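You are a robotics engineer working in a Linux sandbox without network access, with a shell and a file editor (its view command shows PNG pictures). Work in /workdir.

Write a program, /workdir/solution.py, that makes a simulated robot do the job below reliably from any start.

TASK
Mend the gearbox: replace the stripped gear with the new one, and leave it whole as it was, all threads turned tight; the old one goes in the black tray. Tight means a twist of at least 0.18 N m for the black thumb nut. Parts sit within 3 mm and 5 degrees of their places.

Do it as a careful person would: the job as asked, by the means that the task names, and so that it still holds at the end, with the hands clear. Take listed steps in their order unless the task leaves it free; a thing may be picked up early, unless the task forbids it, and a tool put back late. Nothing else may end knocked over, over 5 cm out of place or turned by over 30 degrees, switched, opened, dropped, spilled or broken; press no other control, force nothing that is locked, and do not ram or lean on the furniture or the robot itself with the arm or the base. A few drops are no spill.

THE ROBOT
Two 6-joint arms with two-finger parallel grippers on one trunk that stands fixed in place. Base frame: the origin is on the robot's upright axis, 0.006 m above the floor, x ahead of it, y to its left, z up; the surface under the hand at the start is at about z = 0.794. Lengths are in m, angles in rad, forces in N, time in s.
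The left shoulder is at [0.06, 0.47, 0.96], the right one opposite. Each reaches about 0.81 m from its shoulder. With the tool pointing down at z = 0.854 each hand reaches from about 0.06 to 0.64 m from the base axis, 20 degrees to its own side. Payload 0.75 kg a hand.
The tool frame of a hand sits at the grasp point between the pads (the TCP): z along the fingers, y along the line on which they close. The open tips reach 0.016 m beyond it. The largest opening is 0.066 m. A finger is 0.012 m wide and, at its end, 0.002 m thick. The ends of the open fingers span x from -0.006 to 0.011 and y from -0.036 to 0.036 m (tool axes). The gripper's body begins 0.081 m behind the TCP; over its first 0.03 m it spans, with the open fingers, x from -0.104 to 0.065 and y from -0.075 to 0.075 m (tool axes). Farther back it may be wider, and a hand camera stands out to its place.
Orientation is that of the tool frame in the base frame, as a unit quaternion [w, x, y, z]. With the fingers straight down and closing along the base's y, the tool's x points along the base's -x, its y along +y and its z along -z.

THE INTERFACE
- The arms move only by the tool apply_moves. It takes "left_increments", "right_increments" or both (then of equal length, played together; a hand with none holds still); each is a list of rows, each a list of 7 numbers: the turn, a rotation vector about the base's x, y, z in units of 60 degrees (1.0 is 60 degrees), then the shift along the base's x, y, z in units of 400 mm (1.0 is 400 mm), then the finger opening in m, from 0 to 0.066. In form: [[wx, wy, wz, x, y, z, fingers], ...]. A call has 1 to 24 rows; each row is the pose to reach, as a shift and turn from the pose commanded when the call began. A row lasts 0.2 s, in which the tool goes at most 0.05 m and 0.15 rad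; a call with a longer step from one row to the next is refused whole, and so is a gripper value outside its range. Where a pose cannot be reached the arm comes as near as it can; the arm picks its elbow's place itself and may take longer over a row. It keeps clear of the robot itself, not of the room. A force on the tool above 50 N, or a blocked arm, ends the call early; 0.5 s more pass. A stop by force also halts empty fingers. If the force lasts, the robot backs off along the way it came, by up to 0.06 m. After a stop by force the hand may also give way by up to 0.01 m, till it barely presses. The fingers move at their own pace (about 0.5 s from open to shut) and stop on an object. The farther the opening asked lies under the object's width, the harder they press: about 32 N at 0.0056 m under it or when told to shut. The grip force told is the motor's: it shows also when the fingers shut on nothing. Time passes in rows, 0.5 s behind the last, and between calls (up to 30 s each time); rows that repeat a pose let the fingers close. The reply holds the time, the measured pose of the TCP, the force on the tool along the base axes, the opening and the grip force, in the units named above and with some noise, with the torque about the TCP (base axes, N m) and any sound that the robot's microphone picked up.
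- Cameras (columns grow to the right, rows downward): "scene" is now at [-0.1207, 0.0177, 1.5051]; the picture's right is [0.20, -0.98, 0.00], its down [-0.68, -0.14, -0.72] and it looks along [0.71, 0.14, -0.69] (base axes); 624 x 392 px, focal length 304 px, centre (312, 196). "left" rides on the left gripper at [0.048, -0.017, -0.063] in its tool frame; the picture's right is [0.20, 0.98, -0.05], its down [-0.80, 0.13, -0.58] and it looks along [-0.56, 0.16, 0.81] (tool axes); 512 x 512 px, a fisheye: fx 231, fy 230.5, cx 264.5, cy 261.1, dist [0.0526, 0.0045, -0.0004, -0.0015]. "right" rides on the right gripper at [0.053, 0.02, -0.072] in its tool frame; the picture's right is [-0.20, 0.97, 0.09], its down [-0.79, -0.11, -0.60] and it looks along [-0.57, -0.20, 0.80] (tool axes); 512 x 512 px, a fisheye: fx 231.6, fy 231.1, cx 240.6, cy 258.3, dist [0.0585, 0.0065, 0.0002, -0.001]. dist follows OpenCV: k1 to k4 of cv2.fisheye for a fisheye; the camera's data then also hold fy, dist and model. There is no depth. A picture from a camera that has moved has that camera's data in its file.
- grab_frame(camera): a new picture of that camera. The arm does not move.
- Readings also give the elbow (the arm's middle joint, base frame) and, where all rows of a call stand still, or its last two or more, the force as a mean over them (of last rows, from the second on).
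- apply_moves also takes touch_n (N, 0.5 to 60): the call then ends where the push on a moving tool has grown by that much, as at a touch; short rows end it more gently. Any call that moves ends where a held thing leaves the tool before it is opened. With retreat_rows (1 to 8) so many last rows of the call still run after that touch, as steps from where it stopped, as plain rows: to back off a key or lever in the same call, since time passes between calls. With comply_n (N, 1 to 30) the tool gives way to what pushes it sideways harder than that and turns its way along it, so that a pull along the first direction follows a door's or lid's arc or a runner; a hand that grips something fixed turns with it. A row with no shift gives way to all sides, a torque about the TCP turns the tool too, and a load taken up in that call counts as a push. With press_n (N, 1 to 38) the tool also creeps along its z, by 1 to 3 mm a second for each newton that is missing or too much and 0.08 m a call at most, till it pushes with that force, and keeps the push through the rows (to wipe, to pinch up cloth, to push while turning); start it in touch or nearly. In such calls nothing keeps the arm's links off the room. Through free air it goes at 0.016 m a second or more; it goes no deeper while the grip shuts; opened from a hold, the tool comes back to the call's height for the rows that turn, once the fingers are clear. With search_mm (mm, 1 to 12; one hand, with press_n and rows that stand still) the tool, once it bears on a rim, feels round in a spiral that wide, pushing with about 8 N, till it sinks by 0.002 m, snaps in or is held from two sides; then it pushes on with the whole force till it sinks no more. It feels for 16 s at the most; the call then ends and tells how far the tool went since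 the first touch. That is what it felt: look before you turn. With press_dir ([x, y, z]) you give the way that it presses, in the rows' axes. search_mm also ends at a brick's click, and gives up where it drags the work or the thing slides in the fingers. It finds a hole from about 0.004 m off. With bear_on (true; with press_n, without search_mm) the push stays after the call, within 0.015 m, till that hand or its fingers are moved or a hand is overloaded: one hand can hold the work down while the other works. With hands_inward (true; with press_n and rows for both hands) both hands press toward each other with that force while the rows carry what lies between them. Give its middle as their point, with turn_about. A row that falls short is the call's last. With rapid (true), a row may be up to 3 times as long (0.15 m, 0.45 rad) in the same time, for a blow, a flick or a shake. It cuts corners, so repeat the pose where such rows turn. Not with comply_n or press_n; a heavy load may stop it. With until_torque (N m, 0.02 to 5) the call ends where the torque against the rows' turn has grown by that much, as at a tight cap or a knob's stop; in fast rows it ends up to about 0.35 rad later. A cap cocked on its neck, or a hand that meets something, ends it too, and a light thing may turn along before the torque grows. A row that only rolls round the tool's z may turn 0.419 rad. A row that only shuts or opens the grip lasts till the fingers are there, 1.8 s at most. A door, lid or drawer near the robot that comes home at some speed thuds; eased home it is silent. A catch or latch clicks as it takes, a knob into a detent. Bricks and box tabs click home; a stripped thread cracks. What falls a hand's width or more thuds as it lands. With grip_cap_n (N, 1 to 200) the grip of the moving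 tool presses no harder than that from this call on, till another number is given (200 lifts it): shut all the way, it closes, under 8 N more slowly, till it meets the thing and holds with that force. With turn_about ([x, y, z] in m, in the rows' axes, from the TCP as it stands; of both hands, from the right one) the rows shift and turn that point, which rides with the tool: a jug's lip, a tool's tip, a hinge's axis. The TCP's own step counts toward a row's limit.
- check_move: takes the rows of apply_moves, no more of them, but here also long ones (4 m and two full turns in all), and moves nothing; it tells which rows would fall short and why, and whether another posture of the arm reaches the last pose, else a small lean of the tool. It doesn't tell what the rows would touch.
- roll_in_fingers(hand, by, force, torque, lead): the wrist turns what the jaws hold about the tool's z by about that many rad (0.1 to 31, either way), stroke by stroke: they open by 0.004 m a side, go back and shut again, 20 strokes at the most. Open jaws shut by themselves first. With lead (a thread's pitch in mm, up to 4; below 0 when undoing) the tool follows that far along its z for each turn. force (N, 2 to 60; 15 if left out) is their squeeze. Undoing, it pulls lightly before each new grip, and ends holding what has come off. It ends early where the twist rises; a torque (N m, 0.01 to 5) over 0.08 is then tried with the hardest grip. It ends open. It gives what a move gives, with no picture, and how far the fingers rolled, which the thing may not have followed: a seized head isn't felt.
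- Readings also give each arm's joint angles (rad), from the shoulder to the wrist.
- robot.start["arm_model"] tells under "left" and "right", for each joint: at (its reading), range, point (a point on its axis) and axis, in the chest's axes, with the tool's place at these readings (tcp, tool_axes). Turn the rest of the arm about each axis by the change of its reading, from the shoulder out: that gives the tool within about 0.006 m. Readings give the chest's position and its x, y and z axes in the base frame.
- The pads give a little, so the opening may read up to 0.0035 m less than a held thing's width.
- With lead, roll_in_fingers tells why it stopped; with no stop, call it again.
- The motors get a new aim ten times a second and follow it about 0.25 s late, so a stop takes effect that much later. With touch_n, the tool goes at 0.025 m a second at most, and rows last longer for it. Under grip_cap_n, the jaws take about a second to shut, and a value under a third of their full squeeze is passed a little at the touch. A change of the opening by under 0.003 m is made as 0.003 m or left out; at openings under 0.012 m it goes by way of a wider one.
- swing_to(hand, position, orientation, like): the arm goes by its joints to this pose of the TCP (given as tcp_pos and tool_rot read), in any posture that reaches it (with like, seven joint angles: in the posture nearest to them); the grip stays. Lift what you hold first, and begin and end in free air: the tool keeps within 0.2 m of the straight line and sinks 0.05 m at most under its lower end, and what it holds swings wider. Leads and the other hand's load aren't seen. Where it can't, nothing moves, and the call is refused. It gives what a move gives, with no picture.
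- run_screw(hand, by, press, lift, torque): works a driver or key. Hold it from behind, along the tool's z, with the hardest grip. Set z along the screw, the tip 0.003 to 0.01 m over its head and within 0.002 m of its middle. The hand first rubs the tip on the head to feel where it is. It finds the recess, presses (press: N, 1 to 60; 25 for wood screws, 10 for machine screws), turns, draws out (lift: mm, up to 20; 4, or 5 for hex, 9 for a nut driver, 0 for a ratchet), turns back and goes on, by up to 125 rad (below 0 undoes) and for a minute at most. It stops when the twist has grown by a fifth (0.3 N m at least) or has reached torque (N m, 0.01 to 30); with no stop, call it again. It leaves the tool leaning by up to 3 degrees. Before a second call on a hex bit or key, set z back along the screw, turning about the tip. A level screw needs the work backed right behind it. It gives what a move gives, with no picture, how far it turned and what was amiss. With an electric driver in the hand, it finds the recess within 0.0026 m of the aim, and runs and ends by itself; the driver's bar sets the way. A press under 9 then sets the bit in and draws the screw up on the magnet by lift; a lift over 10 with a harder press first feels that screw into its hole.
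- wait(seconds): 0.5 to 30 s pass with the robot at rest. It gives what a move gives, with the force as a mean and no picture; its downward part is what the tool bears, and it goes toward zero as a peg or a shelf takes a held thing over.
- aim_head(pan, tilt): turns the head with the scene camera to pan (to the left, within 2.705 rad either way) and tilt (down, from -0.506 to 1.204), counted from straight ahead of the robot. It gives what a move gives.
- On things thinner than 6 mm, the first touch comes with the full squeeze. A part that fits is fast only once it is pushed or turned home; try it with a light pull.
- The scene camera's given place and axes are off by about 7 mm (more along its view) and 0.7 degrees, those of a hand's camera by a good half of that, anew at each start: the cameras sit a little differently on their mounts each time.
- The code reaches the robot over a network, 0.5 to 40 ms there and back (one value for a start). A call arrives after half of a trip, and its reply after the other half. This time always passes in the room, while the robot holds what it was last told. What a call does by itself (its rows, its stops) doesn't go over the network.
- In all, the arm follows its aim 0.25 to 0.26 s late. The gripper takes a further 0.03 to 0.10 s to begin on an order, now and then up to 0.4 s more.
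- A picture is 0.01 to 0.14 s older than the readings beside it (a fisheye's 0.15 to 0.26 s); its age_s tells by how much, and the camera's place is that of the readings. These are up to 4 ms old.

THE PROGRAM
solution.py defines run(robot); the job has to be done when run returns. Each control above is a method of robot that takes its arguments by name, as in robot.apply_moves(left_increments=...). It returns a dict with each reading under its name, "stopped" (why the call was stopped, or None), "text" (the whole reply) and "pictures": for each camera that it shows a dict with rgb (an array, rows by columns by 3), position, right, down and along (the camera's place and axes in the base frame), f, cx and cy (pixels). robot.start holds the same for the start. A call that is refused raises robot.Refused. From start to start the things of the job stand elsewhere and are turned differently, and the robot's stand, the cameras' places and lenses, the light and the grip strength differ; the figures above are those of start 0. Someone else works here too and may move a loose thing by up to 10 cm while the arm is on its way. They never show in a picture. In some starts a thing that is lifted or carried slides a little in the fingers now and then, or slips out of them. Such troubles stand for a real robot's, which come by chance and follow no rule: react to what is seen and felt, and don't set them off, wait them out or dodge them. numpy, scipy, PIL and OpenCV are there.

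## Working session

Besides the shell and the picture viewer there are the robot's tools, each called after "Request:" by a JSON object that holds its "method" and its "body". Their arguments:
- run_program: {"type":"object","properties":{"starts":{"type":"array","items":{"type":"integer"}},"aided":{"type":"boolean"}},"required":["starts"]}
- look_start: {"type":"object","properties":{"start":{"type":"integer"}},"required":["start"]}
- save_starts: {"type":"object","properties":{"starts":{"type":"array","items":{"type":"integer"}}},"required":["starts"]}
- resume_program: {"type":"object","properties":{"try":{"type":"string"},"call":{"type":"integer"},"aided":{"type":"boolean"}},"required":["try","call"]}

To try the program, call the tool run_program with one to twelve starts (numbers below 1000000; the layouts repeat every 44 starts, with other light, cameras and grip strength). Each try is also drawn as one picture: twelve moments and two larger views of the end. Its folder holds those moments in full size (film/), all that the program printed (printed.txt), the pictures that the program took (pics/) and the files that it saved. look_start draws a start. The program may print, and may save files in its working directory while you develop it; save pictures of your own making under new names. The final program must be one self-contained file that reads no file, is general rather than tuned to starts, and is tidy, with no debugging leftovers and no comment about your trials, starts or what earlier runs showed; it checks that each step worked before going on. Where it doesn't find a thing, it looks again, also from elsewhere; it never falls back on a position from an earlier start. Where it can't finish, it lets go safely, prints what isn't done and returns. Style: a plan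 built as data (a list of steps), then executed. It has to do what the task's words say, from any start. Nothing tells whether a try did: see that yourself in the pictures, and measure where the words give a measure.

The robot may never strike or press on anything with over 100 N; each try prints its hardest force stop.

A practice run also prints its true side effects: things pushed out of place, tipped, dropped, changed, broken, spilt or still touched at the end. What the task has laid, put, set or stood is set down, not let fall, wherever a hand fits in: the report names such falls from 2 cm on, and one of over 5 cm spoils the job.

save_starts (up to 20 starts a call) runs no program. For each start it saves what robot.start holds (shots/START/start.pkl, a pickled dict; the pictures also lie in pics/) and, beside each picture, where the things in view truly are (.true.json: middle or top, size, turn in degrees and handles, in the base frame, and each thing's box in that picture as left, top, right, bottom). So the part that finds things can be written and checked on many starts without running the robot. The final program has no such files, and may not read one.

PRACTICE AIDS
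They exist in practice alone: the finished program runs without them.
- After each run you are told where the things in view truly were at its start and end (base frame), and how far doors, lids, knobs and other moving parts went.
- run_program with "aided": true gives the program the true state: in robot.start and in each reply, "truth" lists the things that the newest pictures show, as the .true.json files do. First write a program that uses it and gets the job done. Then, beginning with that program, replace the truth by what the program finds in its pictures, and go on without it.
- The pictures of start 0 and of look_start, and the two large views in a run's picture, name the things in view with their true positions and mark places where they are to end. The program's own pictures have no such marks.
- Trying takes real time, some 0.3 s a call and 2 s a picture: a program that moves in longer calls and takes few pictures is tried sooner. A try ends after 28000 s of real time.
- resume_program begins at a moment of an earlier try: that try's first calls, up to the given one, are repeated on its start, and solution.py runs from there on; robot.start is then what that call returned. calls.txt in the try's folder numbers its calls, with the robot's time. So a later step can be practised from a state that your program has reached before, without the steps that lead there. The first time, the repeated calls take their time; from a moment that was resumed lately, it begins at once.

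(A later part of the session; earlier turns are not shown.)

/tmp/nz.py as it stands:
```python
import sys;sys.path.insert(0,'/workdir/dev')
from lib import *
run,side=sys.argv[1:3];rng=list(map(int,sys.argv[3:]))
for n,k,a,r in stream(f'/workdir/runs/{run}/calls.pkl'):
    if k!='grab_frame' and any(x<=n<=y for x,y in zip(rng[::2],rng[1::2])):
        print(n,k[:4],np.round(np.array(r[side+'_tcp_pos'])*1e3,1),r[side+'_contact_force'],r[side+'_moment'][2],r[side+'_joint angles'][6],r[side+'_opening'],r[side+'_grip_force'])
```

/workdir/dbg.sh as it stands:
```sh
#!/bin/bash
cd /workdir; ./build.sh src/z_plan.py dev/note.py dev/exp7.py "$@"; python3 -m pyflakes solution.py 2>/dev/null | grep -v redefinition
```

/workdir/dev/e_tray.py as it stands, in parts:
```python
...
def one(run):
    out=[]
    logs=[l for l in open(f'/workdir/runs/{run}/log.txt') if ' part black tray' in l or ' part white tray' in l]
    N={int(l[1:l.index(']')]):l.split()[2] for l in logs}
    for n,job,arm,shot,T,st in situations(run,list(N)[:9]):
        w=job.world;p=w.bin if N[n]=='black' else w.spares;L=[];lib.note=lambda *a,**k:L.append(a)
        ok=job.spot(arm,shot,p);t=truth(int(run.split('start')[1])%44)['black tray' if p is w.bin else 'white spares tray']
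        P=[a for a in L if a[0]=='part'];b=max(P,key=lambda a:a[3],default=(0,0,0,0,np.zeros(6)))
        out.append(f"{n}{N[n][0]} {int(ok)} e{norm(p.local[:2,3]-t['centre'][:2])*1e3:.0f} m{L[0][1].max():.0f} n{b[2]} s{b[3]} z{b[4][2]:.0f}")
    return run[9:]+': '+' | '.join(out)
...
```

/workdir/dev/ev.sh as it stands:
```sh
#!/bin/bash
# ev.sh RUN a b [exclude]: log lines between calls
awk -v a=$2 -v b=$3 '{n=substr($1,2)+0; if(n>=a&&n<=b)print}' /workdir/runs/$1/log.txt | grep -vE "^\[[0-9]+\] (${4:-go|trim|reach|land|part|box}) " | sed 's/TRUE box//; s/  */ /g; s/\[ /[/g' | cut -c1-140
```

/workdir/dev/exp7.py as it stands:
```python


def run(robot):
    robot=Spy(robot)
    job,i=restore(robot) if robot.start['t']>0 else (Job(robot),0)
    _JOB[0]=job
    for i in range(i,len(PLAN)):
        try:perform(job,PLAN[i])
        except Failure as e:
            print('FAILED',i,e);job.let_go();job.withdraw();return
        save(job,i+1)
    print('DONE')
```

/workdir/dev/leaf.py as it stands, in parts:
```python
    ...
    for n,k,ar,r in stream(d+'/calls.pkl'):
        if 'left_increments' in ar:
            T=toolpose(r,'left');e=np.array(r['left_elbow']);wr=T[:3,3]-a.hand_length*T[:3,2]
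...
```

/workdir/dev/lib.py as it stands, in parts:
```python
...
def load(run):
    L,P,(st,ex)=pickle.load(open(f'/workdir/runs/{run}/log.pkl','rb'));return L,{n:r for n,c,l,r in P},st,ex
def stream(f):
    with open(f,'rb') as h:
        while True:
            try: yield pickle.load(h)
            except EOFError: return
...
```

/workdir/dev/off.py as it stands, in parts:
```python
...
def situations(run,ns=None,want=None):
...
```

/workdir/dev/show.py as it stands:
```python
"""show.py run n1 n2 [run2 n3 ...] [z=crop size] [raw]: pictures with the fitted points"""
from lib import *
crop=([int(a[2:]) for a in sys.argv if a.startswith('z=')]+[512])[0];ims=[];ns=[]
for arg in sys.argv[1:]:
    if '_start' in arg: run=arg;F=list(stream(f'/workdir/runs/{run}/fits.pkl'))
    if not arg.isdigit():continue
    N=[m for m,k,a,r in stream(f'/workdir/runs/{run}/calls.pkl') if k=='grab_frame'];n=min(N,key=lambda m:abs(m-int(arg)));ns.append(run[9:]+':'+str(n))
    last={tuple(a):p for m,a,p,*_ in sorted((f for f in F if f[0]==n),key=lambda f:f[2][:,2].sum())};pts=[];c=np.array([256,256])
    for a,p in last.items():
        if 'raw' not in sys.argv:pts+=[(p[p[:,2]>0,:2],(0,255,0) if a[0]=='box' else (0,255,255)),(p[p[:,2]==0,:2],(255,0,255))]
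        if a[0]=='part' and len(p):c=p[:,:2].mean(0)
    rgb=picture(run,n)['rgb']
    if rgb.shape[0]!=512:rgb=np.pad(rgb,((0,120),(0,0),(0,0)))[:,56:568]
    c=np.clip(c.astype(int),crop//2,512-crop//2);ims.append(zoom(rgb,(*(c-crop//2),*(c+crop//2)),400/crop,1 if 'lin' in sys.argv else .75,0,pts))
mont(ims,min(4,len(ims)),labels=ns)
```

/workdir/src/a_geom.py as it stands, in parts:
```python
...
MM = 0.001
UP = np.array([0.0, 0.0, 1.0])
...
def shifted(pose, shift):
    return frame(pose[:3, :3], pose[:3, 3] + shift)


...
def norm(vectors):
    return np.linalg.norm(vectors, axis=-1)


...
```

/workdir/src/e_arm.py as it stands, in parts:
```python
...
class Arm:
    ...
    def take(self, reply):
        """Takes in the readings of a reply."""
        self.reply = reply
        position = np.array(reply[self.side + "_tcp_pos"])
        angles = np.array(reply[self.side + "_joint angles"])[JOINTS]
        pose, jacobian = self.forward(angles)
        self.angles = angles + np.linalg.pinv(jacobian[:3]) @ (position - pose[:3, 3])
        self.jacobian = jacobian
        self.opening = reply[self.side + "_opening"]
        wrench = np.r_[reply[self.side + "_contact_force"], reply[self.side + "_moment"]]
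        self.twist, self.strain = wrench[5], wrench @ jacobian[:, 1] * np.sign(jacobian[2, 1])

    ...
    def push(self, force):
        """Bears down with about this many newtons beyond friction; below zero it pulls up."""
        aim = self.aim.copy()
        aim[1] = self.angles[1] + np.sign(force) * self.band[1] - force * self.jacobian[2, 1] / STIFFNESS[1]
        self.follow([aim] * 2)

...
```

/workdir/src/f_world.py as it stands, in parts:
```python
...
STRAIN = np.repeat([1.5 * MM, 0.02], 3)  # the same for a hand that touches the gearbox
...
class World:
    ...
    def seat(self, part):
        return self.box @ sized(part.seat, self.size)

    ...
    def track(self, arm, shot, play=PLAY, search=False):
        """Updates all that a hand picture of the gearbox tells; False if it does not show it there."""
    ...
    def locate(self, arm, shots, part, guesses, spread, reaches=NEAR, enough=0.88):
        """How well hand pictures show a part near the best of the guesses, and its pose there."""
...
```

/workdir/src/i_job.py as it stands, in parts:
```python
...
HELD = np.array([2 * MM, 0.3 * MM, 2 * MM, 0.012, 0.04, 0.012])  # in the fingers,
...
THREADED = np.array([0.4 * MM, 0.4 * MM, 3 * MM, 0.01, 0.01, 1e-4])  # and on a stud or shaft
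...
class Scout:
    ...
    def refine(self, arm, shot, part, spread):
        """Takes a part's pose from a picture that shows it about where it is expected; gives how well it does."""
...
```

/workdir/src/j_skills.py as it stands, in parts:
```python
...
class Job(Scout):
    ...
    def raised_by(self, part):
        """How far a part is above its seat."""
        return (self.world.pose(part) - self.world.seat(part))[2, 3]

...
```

```bash
cd /workdir/dev; ./ev.sh 026_start142 869 887 'xx' | cut -c1-120; python /tmp/nz.py 026_start142 right 865 885; python show.py 026_start142 869 1036 1051 1059 
```

```text
[869] part first nut 41 0.85 [0.2 -0.1 0. 5.8 28.2 -0. ]
[869] part first nut 41 0.85 [0.2 -0.1 0. 5.8 28.3 -0. ]
[869] part first nut 41 0.85 [0.1 -0.1 0. 5.9 28.7 -0. ]
[869] box right 7 217 0.97 0.7 [-0.4 0.2 0. -5.4 -0. ]
[869] hold 0.0216 [0.1 -0.1 20.8] [5.8 35.9 -0. ] True
[869] nut 1.35 0.0216 6.1 -0.0054
[873] go [5.8 22.7 -13. -8.5 1.9 10.2] -2.88 -1.42
[873] reach [0.3 1.7 0.8 1. -7. -1.7] [2.5 22. -9. -4. 1.9 4. ]
[873] trim [0.3 1.7 -0. ] [2.5 22. -9. -4. 1.9 4. ]
[874] trim [-0.5 -1.5 0. ] [-0. -1.6 -3.6 3.4 5.2 -4. ]
[875] trim [1.5 -1.1 0. ] [-1.6 -1.3 -1.8 -0.5 -1. -4. ]
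[876] trim [1.4 -0.9 0. ] [-1. -0.6 -1.6 -7.5 0.1 -6. ]
[877] trim [0.7 -0.6 -0. ] [-0.2 -1.4 0.1 -6.1 -0.7 -4. ]
[878] trim [-0.2 -0.9 0. ] [0.1 -1.1 2.6 -3.5 -3.7 -6. ]
[879] trim [-0.4 -1.1 0. ] [0.1 -1.2 2.4 -3.5 2.3 -6. ]
[880] trim [0.9 0. 0. ] [-0.5 -1.1 2. -1.8 -5.3 -6. ]
[881] trim [-1. -0.7 -0. ] [0.2 -1.7 3.7 -1.1 -1.3 -4. ]
[882] trim [-1.6 -1.9 -0. ] [-0.2 -1.1 3.4 -1.3 7.7 -4. ]
[883] trim [-0.8 -0.8 -0. ] [0. -1.1 1.8 -1.2 5.3 -4. ]
[884] trim [-0.1 -0.8 -0. ] [-0.1 -1.6 -0.7 -3.3 7.6 -4. ]
[885] MISHAP the fingers do not hold the first nut
[887] letgo first nut 0.0 True [423. -79. 848.1]
865 appl [423.2 -86.1 865.4] [-4.2, -4.6, 3.8] 0.05 1.901 0.0216 33.2
866 appl [423.2 -86.2 865.3] [-2.6, -3.3, 4.3] 0.07 2.103 0.0216 33.2
867 appl [423.3 -86.5 865.2] [1.5, 1.3, 8.1] 0.08 2.304 0.0216 32.8
868 wait [423.3 -86.4 865.2] [-1.7, -1.9, 7.3] 0.04 2.306 0.0216 33.0
870 appl [423.2 -86.4 865.1] [5.6, 5.6, 5.7] 0.04 2.306 0.0216 33.1
871 appl [423.3 -86.4 865.1] [2.9, 3.0, 0.2] -0.02 2.309 0.0416 0.1
872 appl [421.5 -87.7 864.6] [-0.9, -1.7, -0.6] 0.03 -2.894 0.0416 0.0
873 appl [422.5 -87.4 864.9] [-7.1, -7.8, -1.1] -0.01 -2.883 0.0416 0.0
874 appl [423.3 -84.2 864.5] [1.7, 1.1, -1.1] 0.04 -2.875 0.0416 0.0
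875 appl [421.4 -84.6 864.7] [-1.8, -1.5, -2.0] 0.0 -2.875 0.0416 0.1
876 appl [421.5 -84.8 864.7] [3.4, 2.4, -0.2] 0.07 -2.873 0.0416 0.0
877 appl [422.2 -85.1 864.8] [-1.7, -2.3, -1.1] 0.01 -2.875 0.0416 0.1
878 appl [423.1 -84.8 866.4] [-2.7, -3.4, -1.1] 0.02 -2.873 0.0416 0.0
879 appl [423.3 -84.6 867. ] [0.1, 0.1, -1.3] -0.02 -2.873 0.0416 0.1
880 appl [422.  -85.7 867.6] [-4.4, -4.8, -2.0] -0.05 -2.873 0.0416 0.0
881 appl [423.9 -85.  868.8] [-5.3, -5.1, -2.5] -0.03 -2.875 0.0416 0.0
882 appl [424.5 -83.8 870. ] [-0.7, 0.4, -0.1] 0.0 -2.875 0.0416 0.1
883 appl [423.7 -84.9 870.1] [0.5, 0.8, 0.5] -0.01 -2.875 0.0416 0.0
884 appl [423.  -84.9 868.9] [4.4, 4.9, 0.2] 0.05 -2.875 0.0416 0.0
885 appl [422.3 -84.8 868.6] [3.8, 3.1, 0.3] 0.01 -2.871 0.0 16.5
```

View /workdir/m.png

```text
The path /workdir/m.png does not exist. Please provide a valid path.
```

```bash
cd /workdir/dev; ./ev.sh 026_start142 888 895 'go' | cut -c1-120; python /tmp/nz.py 026_start142 right 1043 1059; ./ev.sh 026_start142 1051 1059 'go|trim'; ls -la m.png ../m.png
```

```text
[895] box right 7 296 0.44 0.3 [1.3 3.7 0. 132.8 0. ]
[895] merits [356.5 292.2 255.7 235.6]
[895] box right 22 286 0.91 1.0 [29. 25.5 0. 135.7 0. ]
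[895] box right 22 264 0.73 2.3 [27.8 24.4 0. -3007.9 -0. ]
[895] part first nut 56 0.93 [-0.1 -0.3 0.8 1.8 -4.7 -0. ]
[895] drag right 0.35 [0. 0. 3.1] [-10.5 -28.9 0. 0. 0. -120.7]
1043 appl [442.4 -80.6 863.7] [-1.7, -1.7, -0.1] 0.02 -2.89 0.0416 0.1
1044 appl [439.4 -81.2 864.6] [-1.8, -2.4, -2.9] -0.03 -2.896 0.0416 0.1
1045 appl [442.1 -80.3 868.7] [-4.5, -5.2, -0.9] 0.0 -2.897 0.0416 0.1
1046 appl [442.4 -79.8 868.5] [2.7, 2.2, 0.4] 0.01 -2.896 0.0416 0.0
1047 appl [440.5 -79.9 867.2] [1.9, 3.1, -0.7] 0.0 -2.897 0.0416 0.1
1048 appl [440.6 -81.8 866.7] [-0.7, 0.3, 0.2] 0.01 -2.897 0.0416 0.1
1049 appl [440.5 -81.8 866.7] [2.8, 1.1, 2.0] 0.0 -2.897 0.0219 33.2
1050 wait [440.5 -81.8 866.7] [2.5, 2.3, 1.7] -0.01 -2.897 0.0219 32.8
1052 appl [441.1 -82.5 864.8] [-4.3, -4.0, 31.9] -0.01 -2.897 0.0221 33.1
1053 appl [441.3 -82.3 863.2] [-3.6, -5.3, 29.3] 0.09 -2.861 0.0219 32.6
1054 appl [441.  -82.5 861.7] [-3.3, -4.1, 28.9] 0.06 -2.81 0.0219 32.9
1055 appl [441.  -82.3 861.1] [-4.2, -5.3, 28.2] 0.15 -2.765 0.0219 32.8
1056 appl [441.1 -82.2 861.1] [-7.3, -7.7, 28.5] -0.04 -2.761 0.0219 33.1
1057 appl [440.7 -82.  860.9] [-3.2, -4.7, 6.2] -0.05 -2.761 0.0219 33.4
1058 wait [440.6 -82.1 860.9] [-3.2, -3.7, 5.4] -0.03 -2.763 0.0219 33.1
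[1051] part first nut 42 0.71 [0.6 -0.2 -1.3 1.9 16. -0. ]
[1051] part first nut 42 0.71 [0.6 -0.2 -1.3 2. 16.5 -0. ]
[1051] part first nut 41 0.71 [0.4 -0.2 -1.1 1.4 15.8 -0. ]
[1051] part first nut 41 0.66 [-1.3 0. 0.9 -2. 45.5 -0. ]
[1051] box right 7 273 0.93 0.2 [-0.3 -0.3 0. -5. -0. ]
[1051] hold 0.0219 [-0.3 -0.2 23.7] [1.9 19.4 -0. ] True
[1051] nut -0.31 0.0219 7.44 -0.005
[1055] twist 13.0 0.09 0.06 0.15 0.0219
[1059] part first nut 36 0.22 [0.1 0.3 2.1 -1.3 -5.3 0. ]
[1059] part first nut 40 0.5 [-1.3 -0.1 6.9 3.3 -22.5 -0. ]
[1059] part first nut 40 0.5 [-1.7 -0.1 7.2 4.7 -24.1 -0. ]
[1059] part first nut 38 0.84 [-7. 0.8 13.4 -4.4 139.9 0. ]
[1059] box right 7 237 0.88 1.0 [0.7 0.1 0. 6.3 0. ]
[1059] hold 0.0219 [7.2 0.8 10.2] [-4.4 159.4 0. ] True
[1059] nut 7.49 0.0219 1.65 0.0063
-rw-r--r-- 1 agent agent 1045169 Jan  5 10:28 m.pngls: cannot access '../m.png': No such file or directory
```

View /workdir/dev/m.png

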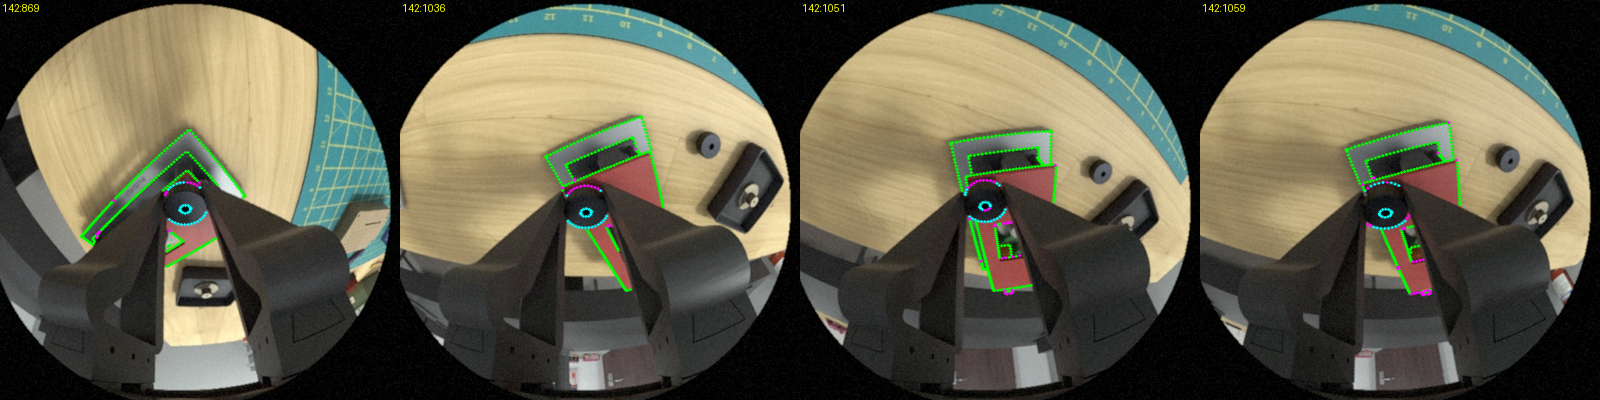

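```bash
cd /workdir
sed -n '868,871p' runs/026_start142/calls.txt | cut -c1-100; cat > dev/exp9.py <<'E'


def run(robot):
    run,a,b,side=open('/workdir/dev/resume.txt').read().split()
    f=open(f'/workdir/runs/{run}/calls.pkl','rb')
    while True:
        n,k,args,r0=pickle.load(f)
        if n<int(a) or k=='grab_frame':continue
        r=getattr(robot,k)(**args);T=robot.grab_frame(camera=side)['truth']
        print(n,r[side+'_tcp_pos'],r[side+'_opening'],[(t['centre'],t['yaw']) for t in T if t['name']=='red gearbox cover' and 'centre' in t])
        if n>=int(b):return
E
echo "026_start142 870 885 right" > dev/resume.txt; ./dbg.sh dev/exp9.py; true
```

```text
868 1085.7 s wait
869 1085.8 s grab_frame
870 1087.0 s apply_moves
871 1088.4 s apply_moves
```

Request:
{"method": "resume_program", "body": {"try": "026_start142", "call": 869, "aided": true}}

```text
start 142: the program ran to its end; ended at 1109 s after 32 calls; force stops 0; side effects: the hand isn't clear of pusher base; picture: runs/027_start142/film.png
truly, at the start (base frame, m): gearbox middle [0.431, -0.034, 0.825], turned -148.0 degrees; blue gear middle [0.464, -0.021, 0.819], turned -148.0 degrees; new gear middle [0.456, 0.2, 0.81], turned 109.0 degrees; green gear middle [0.42, -0.048, 0.832], turned -148.0 degrees; orange pusher rod middle [0.383, -0.054, 0.835], turned -148.0 degrees; red gearbox cover middle [0.431, -0.034, 0.843], turned -148.0 degrees; black thumb nut middle [0.472, 0.012, 0.853], turned 18.0 degrees; black thumb nut middle [0.393, -0.079, 0.853], turned 20.0 degrees; stripped gear middle [0.442, -0.034, 0.825], turned -148.0 degrees; black tray top [0.419, -0.279, 0.801], turned -110.0 degrees; black tray middle [0.419, -0.279, 0.809], turned -110.0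 degrees; white spares tray middle [0.46, 0.181, 0.803], turned -111.0 degrees; dart magazine middle [0.671, -0.217, 0.812], turned -101.0 degrees; gearbox leaflet middle [0.464, 0.473, 0.93], turned -98.0 degrees; upper feed lip middle [0.734, -0.229, 0.82], turned to -0.0 degrees (shut 0.0, open 10.0); left flywheel middle [0.63, -0.468, 0.846], turned to 0.0 degrees (shut 0.0, open 360.0)
truly, at the end (base frame, m): gearbox middle [0.408, -0.103, 0.825], turned -143.0 degrees; blue gear middle [0.44, -0.087, 0.819], turned -143.0 degrees; new gear middle [0.419, -0.102, 0.825], turned -77.0 degrees; green gear middle [0.398, -0.118, 0.832], turned -153.0 degrees; orange pusher rod middle [0.361, -0.128, 0.835], turned -143.0 degrees; red gearbox cover middle [0.409, -0.104, 0.843], turned -143.0 degrees; black thumb nut middle [0.445, -0.054, 0.854], turned -25.0 degrees; black thumb nut middle [0.467, -0.186, 0.804], turned 73.0 degrees; stripped gear middle [0.414, -0.282, 0.81], turned -147.0 degrees; black tray top [0.42, -0.279, 0.801], turned -110.0 degrees; black tray middle [0.42, -0.279, 0.809], turned -110.0 degrees; white spares tray middle [0.463, 0.181, 0.803], turned -111.0 degrees; dart magazine middle [0.671, -0.217, 0.812], turned -101.0 degrees; balance charger middle [0.742, 0.075, 0.815], turned -99.0 degrees; red charge wire middle [0.781, -0.01, 0.805]; gearbox leaflet middle [0.464, 0.473, 0.93], turned -98.0 degrees
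truly, parts that move: upper feed lip turns from 0 (shut) to 10 (open) degrees: -0 at the start, -0 to -0 on the way, -0 at the end; left flywheel turns from 0 (shut) to 360 (open) degrees: 0 at the start, 0 to 0 on the way, 0 at the end; charge current dial turns from 0 (shut) to 250 (open) degrees: 3.1 at the start, 3.1 to 3.1 on the way, 3.1 at the end; magazine follower slides from 0 (shut) to 66 (open) mm: -0 at the start, -0 to -0 on the way, -0 at the end
870 [0.4229, -0.0862, 0.8653] 0.0216 [([0.378, -0.128, 0.843], -149.0)]
871 [0.4228, -0.0867, 0.8633] 0.0416 [([0.378, -0.128, 0.843], -149.0)]
872 [0.4213, -0.0875, 0.8649] 0.0416 [([0.409, -0.104, 0.843], -143.0)]
873 [0.4223, -0.0877, 0.8647] 0.0416 [([0.409, -0.104, 0.843], -143.0)]
874 [0.4228, -0.0851, 0.8648] 0.0416 [([0.409, -0.104, 0.843], -143.0)]
875 [0.4216, -0.0846, 0.8651] 0.0416 [([0.409, -0.104, 0.843], -143.0)]
876 [0.4213, -0.0849, 0.8651] 0.0416 [([0.409, -0.104, 0.843], -143.0)]
877 [0.4219, -0.0848, 0.8651] 0.0416 [([0.409, -0.104, 0.843], -143.0)]
878 [0.4226, -0.0848, 0.8663] 0.0416 [([0.409, -0.104, 0.843], -143.0)]
879 [0.423, -0.0847, 0.87] 0.0416 [([0.409, -0.104, 0.843], -143.0)]
880 [0.4245, -0.0832, 0.87] 0.0416 [([0.409, -0.104, 0.843], -143.0)]
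881 [0.4257, -0.0851, 0.8709] 0.0416 [([0.409, -0.104, 0.843], -143.0)]
882 [0.4254, -0.0834, 0.8717] 0.0416 [([0.409, -0.104, 0.843], -143.0)]
883 [0.4244, -0.0848, 0.8718] 0.0416 [([0.409, -0.104, 0.843], -143.0)]
884 [0.423, -0.0859, 0.8684] 0.0416 [([0.409, -0.104, 0.843], -143.0)]
885 [0.4226, -0.0854, 0.8684] 0.0 [([0.409, -0.104, 0.843], -143.0)]
```

```bash
cd /workdir/dev; cat > drift.py <<'E'
from lib import *
import re,sys
for run in sys.argv[1:]:
    run=run.split('/')[-1]
    C={n:(a,r) for n,k,a,r in stream(f'/workdir/runs/{run}/calls.pkl') if k=='apply_moves'}
    L=[l for l in open(f'/workdir/runs/{run}/log.txt')]
    out={'left':[],'right':[]};i=0
    while i<len(L):
        if '] trim' in L[i] and '] reach' in L[i-1]:
            j=i
            while '] trim' in L[j+1]:j+=1
            a,b=(int(L[x][1:L[x].index(']')]) for x in(i,j))
            lag=np.array(L[i].split('[')[-1].strip(']\n').split(),float)
            if b>a:
                side='left' if 'left_increments' in C[a][0] else 'right'
                dq=(np.array(C[b][1][side+'_joint angles'])-C[a][1][side+'_joint angles'])[[1,3]]*1e3
                out[side].append((b-a,lag[1],lag[2],*dq,(C[b][1][side+'_tcp_pos'][2]-C[a][1][side+'_tcp_pos'][2])*1e3))
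            i=j
        i+=1
    for s,v in out.items():
        v=np.array(v)
        if len(v)>4:
            p=v[:,1]>10;m=v[:,1]<-10
            print(run,s[0],len(v),'flicks %.1f max %d'%(v[:,0].mean(),v[:,0].max()),'dq2|+ %.1f(%d) dq2|- %.1f(%d) sd %.1f  dq3 sd %.1f dz mean %.1f sd %.1f max %.1f'%(v[p,3].mean() if p.any() else 0,p.sum(),v[m,3].mean() if m.any() else 0,m.sum(),v[:,3].std(),v[:,4].std(),v[:,5].mean(),v[:,5].std(),abs(v[:,5]).max()))
E
python drift.py ../runs/02[356]_start*
```

```text
023_start133 r 5 flicks 3.0 max 6 dq2|+ 0.0(2) dq2|- -0.7(3) sd 0.8  dq3 sd 7.9 dz mean 0.3 sd 2.1 max 3.4
023_start134 l 5 flicks 2.8 max 5 dq2|+ 2.0(2) dq2|- -1.0(2) sd 2.0  dq3 sd 6.5 dz mean 0.7 sd 1.7 max 2.9
023_start135 l 23 flicks 3.5 max 7 dq2|+ -0.1(8) dq2|- -0.7(12) sd 1.9  dq3 sd 6.1 dz mean 0.3 sd 1.5 max 2.6
023_start136 l 7 flicks 2.7 max 6 dq2|+ 2.5(2) dq2|- 0.0(2) sd 1.2  dq3 sd 4.0 dz mean 0.7 sd 0.9 max 2.2
023_start136 r 5 flicks 2.6 max 4 dq2|+ 0.7(3) dq2|- -2.0(2) sd 2.0  dq3 sd 9.2 dz mean -0.2 sd 2.1 max 3.3
023_start137 l 27 flicks 3.0 max 8 dq2|+ -0.1(16) dq2|- 0.1(8) sd 1.4  dq3 sd 6.4 dz mean 0.5 sd 1.8 max 6.1
023_start138 l 24 flicks 2.8 max 6 dq2|+ 1.1(12) dq2|- 0.3(10) sd 2.0  dq3 sd 4.3 dz mean -0.3 sd 1.4 max 4.1
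023_start140 r 29 flicks 3.1 max 10 dq2|+ 1.0(13) dq2|- -0.6(14) sd 1.5  dq3 sd 6.2 dz mean -0.1 sd 1.5 max 4.2
023_start154 l 20 flicks 4.3 max 11 dq2|+ 0.6(9) dq2|- -0.6(10) sd 1.0  dq3 sd 9.1 dz mean -0.9 sd 2.4 max 7.0
025_start141 l 23 flicks 3.6 max 11 dq2|+ 0.3(10) dq2|- -0.6(8) sd 1.3  dq3 sd 7.4 dz mean 0.2 sd 1.8 max 5.6
025_start142 r 31 flicks 3.4 max 11 dq2|+ -0.1(15) dq2|- -0.6(14) sd 2.1  dq3 sd 8.7 dz mean -0.1 sd 2.1 max 5.1
025_start143 l 27 flicks 2.7 max 8 dq2|+ 1.1(11) dq2|- -0.3(11) sd 1.1  dq3 sd 6.2 dz mean 0.2 sd 1.6 max 4.1
025_start145 r 32 flicks 3.5 max 7 dq2|+ 0.9(17) dq2|- -0.6(13) sd 1.2  dq3 sd 6.6 dz mean 0.4 sd 1.7 max 3.2
025_start146 l 7 flicks 2.3 max 5 dq2|+ 1.3(3) dq2|- -1.0(4) sd 1.9  dq3 sd 4.1 dz mean -0.5 sd 1.3 max 2.7
025_start146 r 17 flicks 3.5 max 11 dq2|+ 0.7(12) dq2|- 0.0(5) sd 2.4  dq3 sd 6.6 dz mean 0.1 sd 1.5 max 2.9
025_start147 l 7 flicks 2.3 max 6 dq2|+ 0.7(3) dq2|- -1.0(4) sd 1.3  dq3 sd 5.1 dz mean -0.9 sd 1.5 max 3.3
025_start147 r 16 flicks 3.4 max 9 dq2|+ 0.4(9) dq2|- 0.0(6) sd 0.6  dq3 sd 8.6 dz mean -0.2 sd 2.6 max 6.7
025_start148 l 24 flicks 3.5 max 6 dq2|+ 0.6(12) dq2|- -0.8(10) sd 1.3  dq3 sd 6.5 dz mean -0.4 sd 1.8 max 3.9
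025_start149 l 32 flicks 3.1 max 8 dq2|+ 0.4(15) dq2|- -0.3(12) sd 1.7  dq3 sd 6.7 dz mean 0.0 sd 1.7 max 4.2
026_start142 r 14 flicks 4.2 max 11 dq2|+ 1.0(6) dq2|- -0.3(8) sd 1.3  dq3 sd 6.8 dz mean 0.4 sd 2.2 max 5.5
```

```bash
cd /workdir/dev; cat e_nut.py; cat lib.py | head -60
```

```text
from off import *
for run in sys.argv[1:]:
    A=[];B=[];C=[]
    TT={n:[t for t in r.get('truth') or [] if 'centre' in t] for n,k,a,r in stream(f'/workdir/runs/{run}/calls.pkl') if k=='grab_frame'}
    for n,job,arm,shot,T,st in situations(run,want=lambda j,a,s:'watch' in s):
        w=job.world;nut=[p for p in w.nuts if p.holder is arm][0]
        loc=nut.local.copy()
        job.refine(arm,shot,nut,HELD);w.track(arm,shot,STRAIN)
        a=job.raised_by(nut)*1000
        seat=w.seat(nut)
        t=min([t for t in TT[n] if 'nut' in t['name']],key=lambda t:norm(t['centre']-w.pose(nut)[:3,3]))
        true=(t['foot_top_z'][0]-T['red gearbox cover']['foot_top_z'][1])*1000
        eye=(arm.pose@arm.mount)[:3,3];p=apply(w.pose(nut),(0,0,.012));ray=p-eye
        s=((seat[:3,3]-p)[:2]@ray[:2])/(ray[:2]@ray[:2]);b=a+s*ray[2]*1000
        share,pose=w.locate(arm,[shot],nut,[shifted(seat,UP*a/1000)],THREADED)
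        c=(pose-seat)[2,3]*1000
        A.append(a-true);B.append(b-true);C.append(c-true)
    print(run,len(A),*[f'{np.mean(x):.2f}±{np.std(x):.2f} [{np.min(x):.1f},{np.max(x):.1f}]' for x in (A,B,C)])
import sys,glob,pickle,json
sys.path.insert(0,'/workdir/dev')
for _f in sorted(glob.glob('/workdir/src/[a-y]_*.py')): exec(compile(open(_f).read(),_f,'exec'))
from mont import mont,zoom
np.set_printoptions(precision=2,suppress=True,linewidth=200)
def toolpose(r,h):
    q=r[h+'_tool_rot'];return frame(Rotation.from_quat([*q[1:],q[0]]).as_matrix(),r[h+'_tcp_pos'])
def start(s): return pickle.load(open(f'/workdir/shots/{s}/start.pkl','rb'))
def truth(s):
    T={}
    for c in ['scene','left','right']:
        for t in json.load(open(f'/workdir/shots/{s}/pics/000_{c}.true.json'))['things']:
            if 'centre' in t: T[t['name']]=t
    return T
def draw(fit,k=0,box=None,z=2,gamma=0.7,grid=0):
    view,things,_=fit.scene(fit.x)[k];pts=[];allp=[]
    for (s,pose),(P,E,N,W,_) in zip(things,fit.matches[k]):
        p=view.project(apply(pose,P));m=abs(((p-E)*N).sum(1));ok=(m<1.2)&(W>.2)
        pts+=[(p[ok],(0,255,0)),(p[~ok],(255,0,255))];allp.append(p)
    if box is None: box=(0,0,512,512)
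    if isinstance(box,int):
        a=np.vstack(allp);c=np.clip(((a.min(0)+a.max(0))/2 if len(a) else np.array([256,256])).astype(int),box//2,np.array(view.rgb.shape[1::-1])-box//2);box=(c[0]-box//2,c[1]-box//2,c[0]+box//2,c[1]+box//2)
    return zoom(view.rgb,box,z,gamma,grid,pts)
FITS=[]
QUIET=[1]
def note(*a,fit=None,truth=None):
    if not QUIET[0]: print(*a)
    if fit: FITS.append(fit)
class Fake:
    def __init__(s,st):s.start=st
def load(run):
    L,P,(st,ex)=pickle.load(open(f'/workdir/runs/{run}/log.pkl','rb'));return L,{n:r for n,c,l,r in P},st,ex
def stream(f):
    with open(f,'rb') as h:
        while True:
            try: yield pickle.load(h)
            except EOFError: return
_NS={}
def picture(run,n):
    from PIL import Image
    if run not in _NS:_NS[run]=[m for m,k,a,r in stream(f'/workdir/runs/{run}/calls.pkl') if k=='grab_frame']
    ns=_NS[run]
    f=sorted(glob.glob(f'/workdir/runs/{run}/pics/*.png'),key=lambda f:int(f.split('/')[-1].split('_')[0]))[ns.index(n)-len(ns)];d=json.load(open(f[:-3]+'json'));d['rgb']=np.array(Image.open(f).convert('RGB'));return d
```

```bash
cd /workdir/dev; export OMP_NUM_THREADS=1; cat > e_nut2.py <<'E'
from off import *
from multiprocessing import Pool
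def one(run):
    A=[];C=[];S=[];o=''
    TT={n:[t for t in r.get('truth') or [] if 'centre' in t] for n,k,a,r in stream(f'/workdir/runs/{run}/calls.pkl') if k=='grab_frame'}
    for n,job,arm,shot,T,st in situations(run,want=lambda j,a,s:'watch' in s and 'tug' not in s):
        w=job.world;nut=[p for p in w.nuts if p.holder is arm][0]
        w.track(arm,shot,STRAIN);seat=w.seat(nut)
        share,pose=w.locate(arm,[shot],nut,[shifted(seat,UP*h*MM) for h in(0,3,6)],THREADED,(5,3,2,2),enough=1)
        c=(pose-seat)[2,3]*1000
        s=job.refine(arm,shot,nut,HELD);a=job.raised_by(nut)*1000
        true=0
        if TT[n]:
            t=min([t for t in TT[n] if 'nut' in t['name']],key=lambda t:norm(t['centre']-w.pose(nut)[:3,3]))
            true=(t['foot_top_z'][0]-T['red gearbox cover']['foot_top_z'][1])*1000
        else:o+=f' {n}:{a:.1f}/{c:.1f}({share:.1f})'
        A.append(a-true);C.append(c-true);S.append(share)
    return f'{run} {len(A)} '+' '.join(f'{np.mean(x):.2f}±{np.std(x):.2f} [{np.min(x):.1f},{np.max(x):.1f}]' for x in (A,C,S))+o
if __name__=='__main__':print('\n'.join(Pool(2).map(one,sys.argv[1:],1)))
E
cp ../runs/025_start142/ck12.pkl ../runs/026_start142/; python e_nut2.py 022_start{0,7,35,4,6,22} 026_start142
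```

```text
022_start0 39 -0.83±1.05 [-2.8,1.5] -0.94±0.79 [-2.7,0.4] 0.98±0.03 [0.9,1.0]
022_start7 31 -0.17±0.58 [-1.7,0.7] -0.20±0.50 [-1.4,0.6] 0.97±0.03 [0.9,1.0]
022_start35 45 -0.60±0.64 [-1.8,1.2] -0.77±0.68 [-2.0,1.0] 0.90±0.06 [0.7,1.0]
022_start4 20 -0.15±0.72 [-1.0,1.3] -0.34±0.81 [-1.5,1.3] 0.96±0.06 [0.8,1.0]
022_start6 23 -1.73±0.49 [-2.6,-0.9] -1.78±0.42 [-2.7,-1.1] 0.91±0.06 [0.7,1.0]
022_start22 15 -0.06±0.32 [-0.7,0.5] -0.47±0.89 [-3.4,0.3] 0.90±0.10 [0.6,1.0]
026_start142 32 2.54±3.49 [-1.2,10.6] 0.33±0.79 [-0.7,3.5] 0.75±0.07 [0.6,0.9] 801:3.7/3.5(0.8) 811:2.3/2.2(0.8) 825:1.8/1.6(0.8) 869:1.3/1.3(0.9) 962:0.2/0.7(0.9) 1003:-1.2/-0.7(0.8) 1009:-0.3/0.3(0.8) 1013:-0.3/-0.0(0.8) 1025:-0.1/-0.2(0.7) 1031:-0.1/-0.1(0.8) 1036:0.8/0.3(0.8) 1040:1.4/0.2(0.7) 1051:-0.3/-0.2(0.7) 1059:7.4/0.4(0.6) 1102:10.6/0.3(0.7) 1108:8.9/0.2(0.7) 1113:7.9/-0.2(0.7) 1118:6.1/-0.0(0.8) 1122:5.2/0.1(0.7) 1135:0.6/-0.0(0.8) 1141:0.0/0.1(0.7) 1146:-0.2/0.2(0.8) 1151:-0.2/0.3(0.7) 1155:0.2/0.4(0.7) 1166:-0.2/-0.2(0.6) 1172:-0.2/0.1(0.7) 1177:0.0/0.1(0.8) 1183:0.0/0.2(0.7) 1243:8.4/0.2(0.7) 1249:7.8/-0.1(0.8) 1253:7.6/-0.0(0.8) 1262:2.1/-0.1(0.9)
```

```bash
cd /workdir/dev; export OMP_NUM_THREADS=1; sed -i "s|else:o+=f' {n}:{a:.1f}/{c:.1f}({share:.1f})'|else:o+=f' {n}:{((inv(arm.pose)@pose)[:3,3]*1e3).round()}'|" e_nut2.py; python e_nut2.py 026_start142; python /tmp/nz.py 026_start142 right 1094 1101 1236 1242; python show.py 026_start142 1059 1102 1243 1262 z=200 raw
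```

```text
026_start142 32 2.54±3.49 [-1.2,10.6] 0.33±0.79 [-0.7,3.5] 0.75±0.07 [0.6,0.9] 801:[-0. -0. 19.] 811:[-0. -0. 21.] 825:[-0. -0. 20.] 869:[-0. -0. 21.] 962:[-0. -0. 23.] 1003:[ 0.  0. 19.] 1009:[ 0. -0. 18.] 1013:[-0. -0. 18.] 1025:[-1. -0. 22.] 1031:[-2. -0. 21.] 1036:[-2. -0. 20.] 1040:[-2. -0. 20.] 1051:[-0. -0. 24.] 1059:[ 0. -0. 17.] 1102:[ 1. -0. 20.] 1108:[ 0. -0. 18.] 1113:[ 0. -0. 18.] 1118:[ 1. -0. 17.] 1122:[ 1.  0. 17.] 1135:[-2. -0. 25.] 1141:[-2. -0. 22.] 1146:[-2. -0. 19.] 1151:[-2. -0. 18.] 1155:[-2. -0. 18.] 1166:[-1. -0. 21.] 1172:[-1. -0. 18.] 1177:[-1. -0. 18.] 1183:[-1. -0. 18.] 1243:[-7. -0. 18.] 1249:[-7. -0. 18.] 1253:[-7. -0. 18.] 1262:[-6. -0. 28.]
1094 appl [443.7 -87.8 864.6] [-1.3, -2.5, -1.1] -0.03 -2.892 0.041 0.0
1095 appl [442.8 -88.4 864.7] [-0.6, -1.1, -0.9] 0.0 -2.892 0.041 0.1
1096 appl [444.3 -86.9 864.3] [2.7, 3.7, -0.5] 0.04 -2.892 0.041 0.1
1097 appl [442.2 -87.8 863.6] [1.6, 0.8, -0.7] -0.01 -2.89 0.041 0.1
1098 appl [441.2 -88.6 863.7] [-3.3, -4.0, -0.1] -0.03 -2.89 0.0219 32.5
1099 appl [441.3 -88.7 863.8] [-2.9, -3.7, 4.1] 0.0 -2.89 0.0219 33.1
1100 appl [441.2 -88.2 863.7] [-5.9, -5.1, 6.3] 0.24 -2.71 0.0219 33.0
1101 wait [441.2 -88.2 863.7] [-6.0, -6.0, 5.7] 0.17 -2.709 0.0219 33.0
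1236 appl [435.7 -79.6 860.6] [8.6, 7.2, 6.3] 0.05 -2.887 0.0413 0.5
1237 appl [431.6 -80.9 860.9] [-4.1, -5.9, -0.2] 0.04 -2.887 0.041 0.0
1238 appl [432.8 -79.2 860.7] [-1.0, -1.5, 0.6] 0.03 -2.887 0.041 0.0
1239 appl [431.8 -78.5 860.9] [2.0, 3.0, 4.1] -0.02 -2.885 0.0205 33.2
1240 appl [431.9 -78.6 861. ] [0.2, 0.4, 9.3] -0.03 -2.885 0.0205 32.8
1241 appl [431.5 -78.2 861. ] [-1.9, -2.0, 13.9] 0.3 -2.707 0.0205 33.1
1242 wait [431.5 -78.2 861. ] [-3.6, -5.4, 10.9] 0.2 -2.702 0.0205 32.4
```

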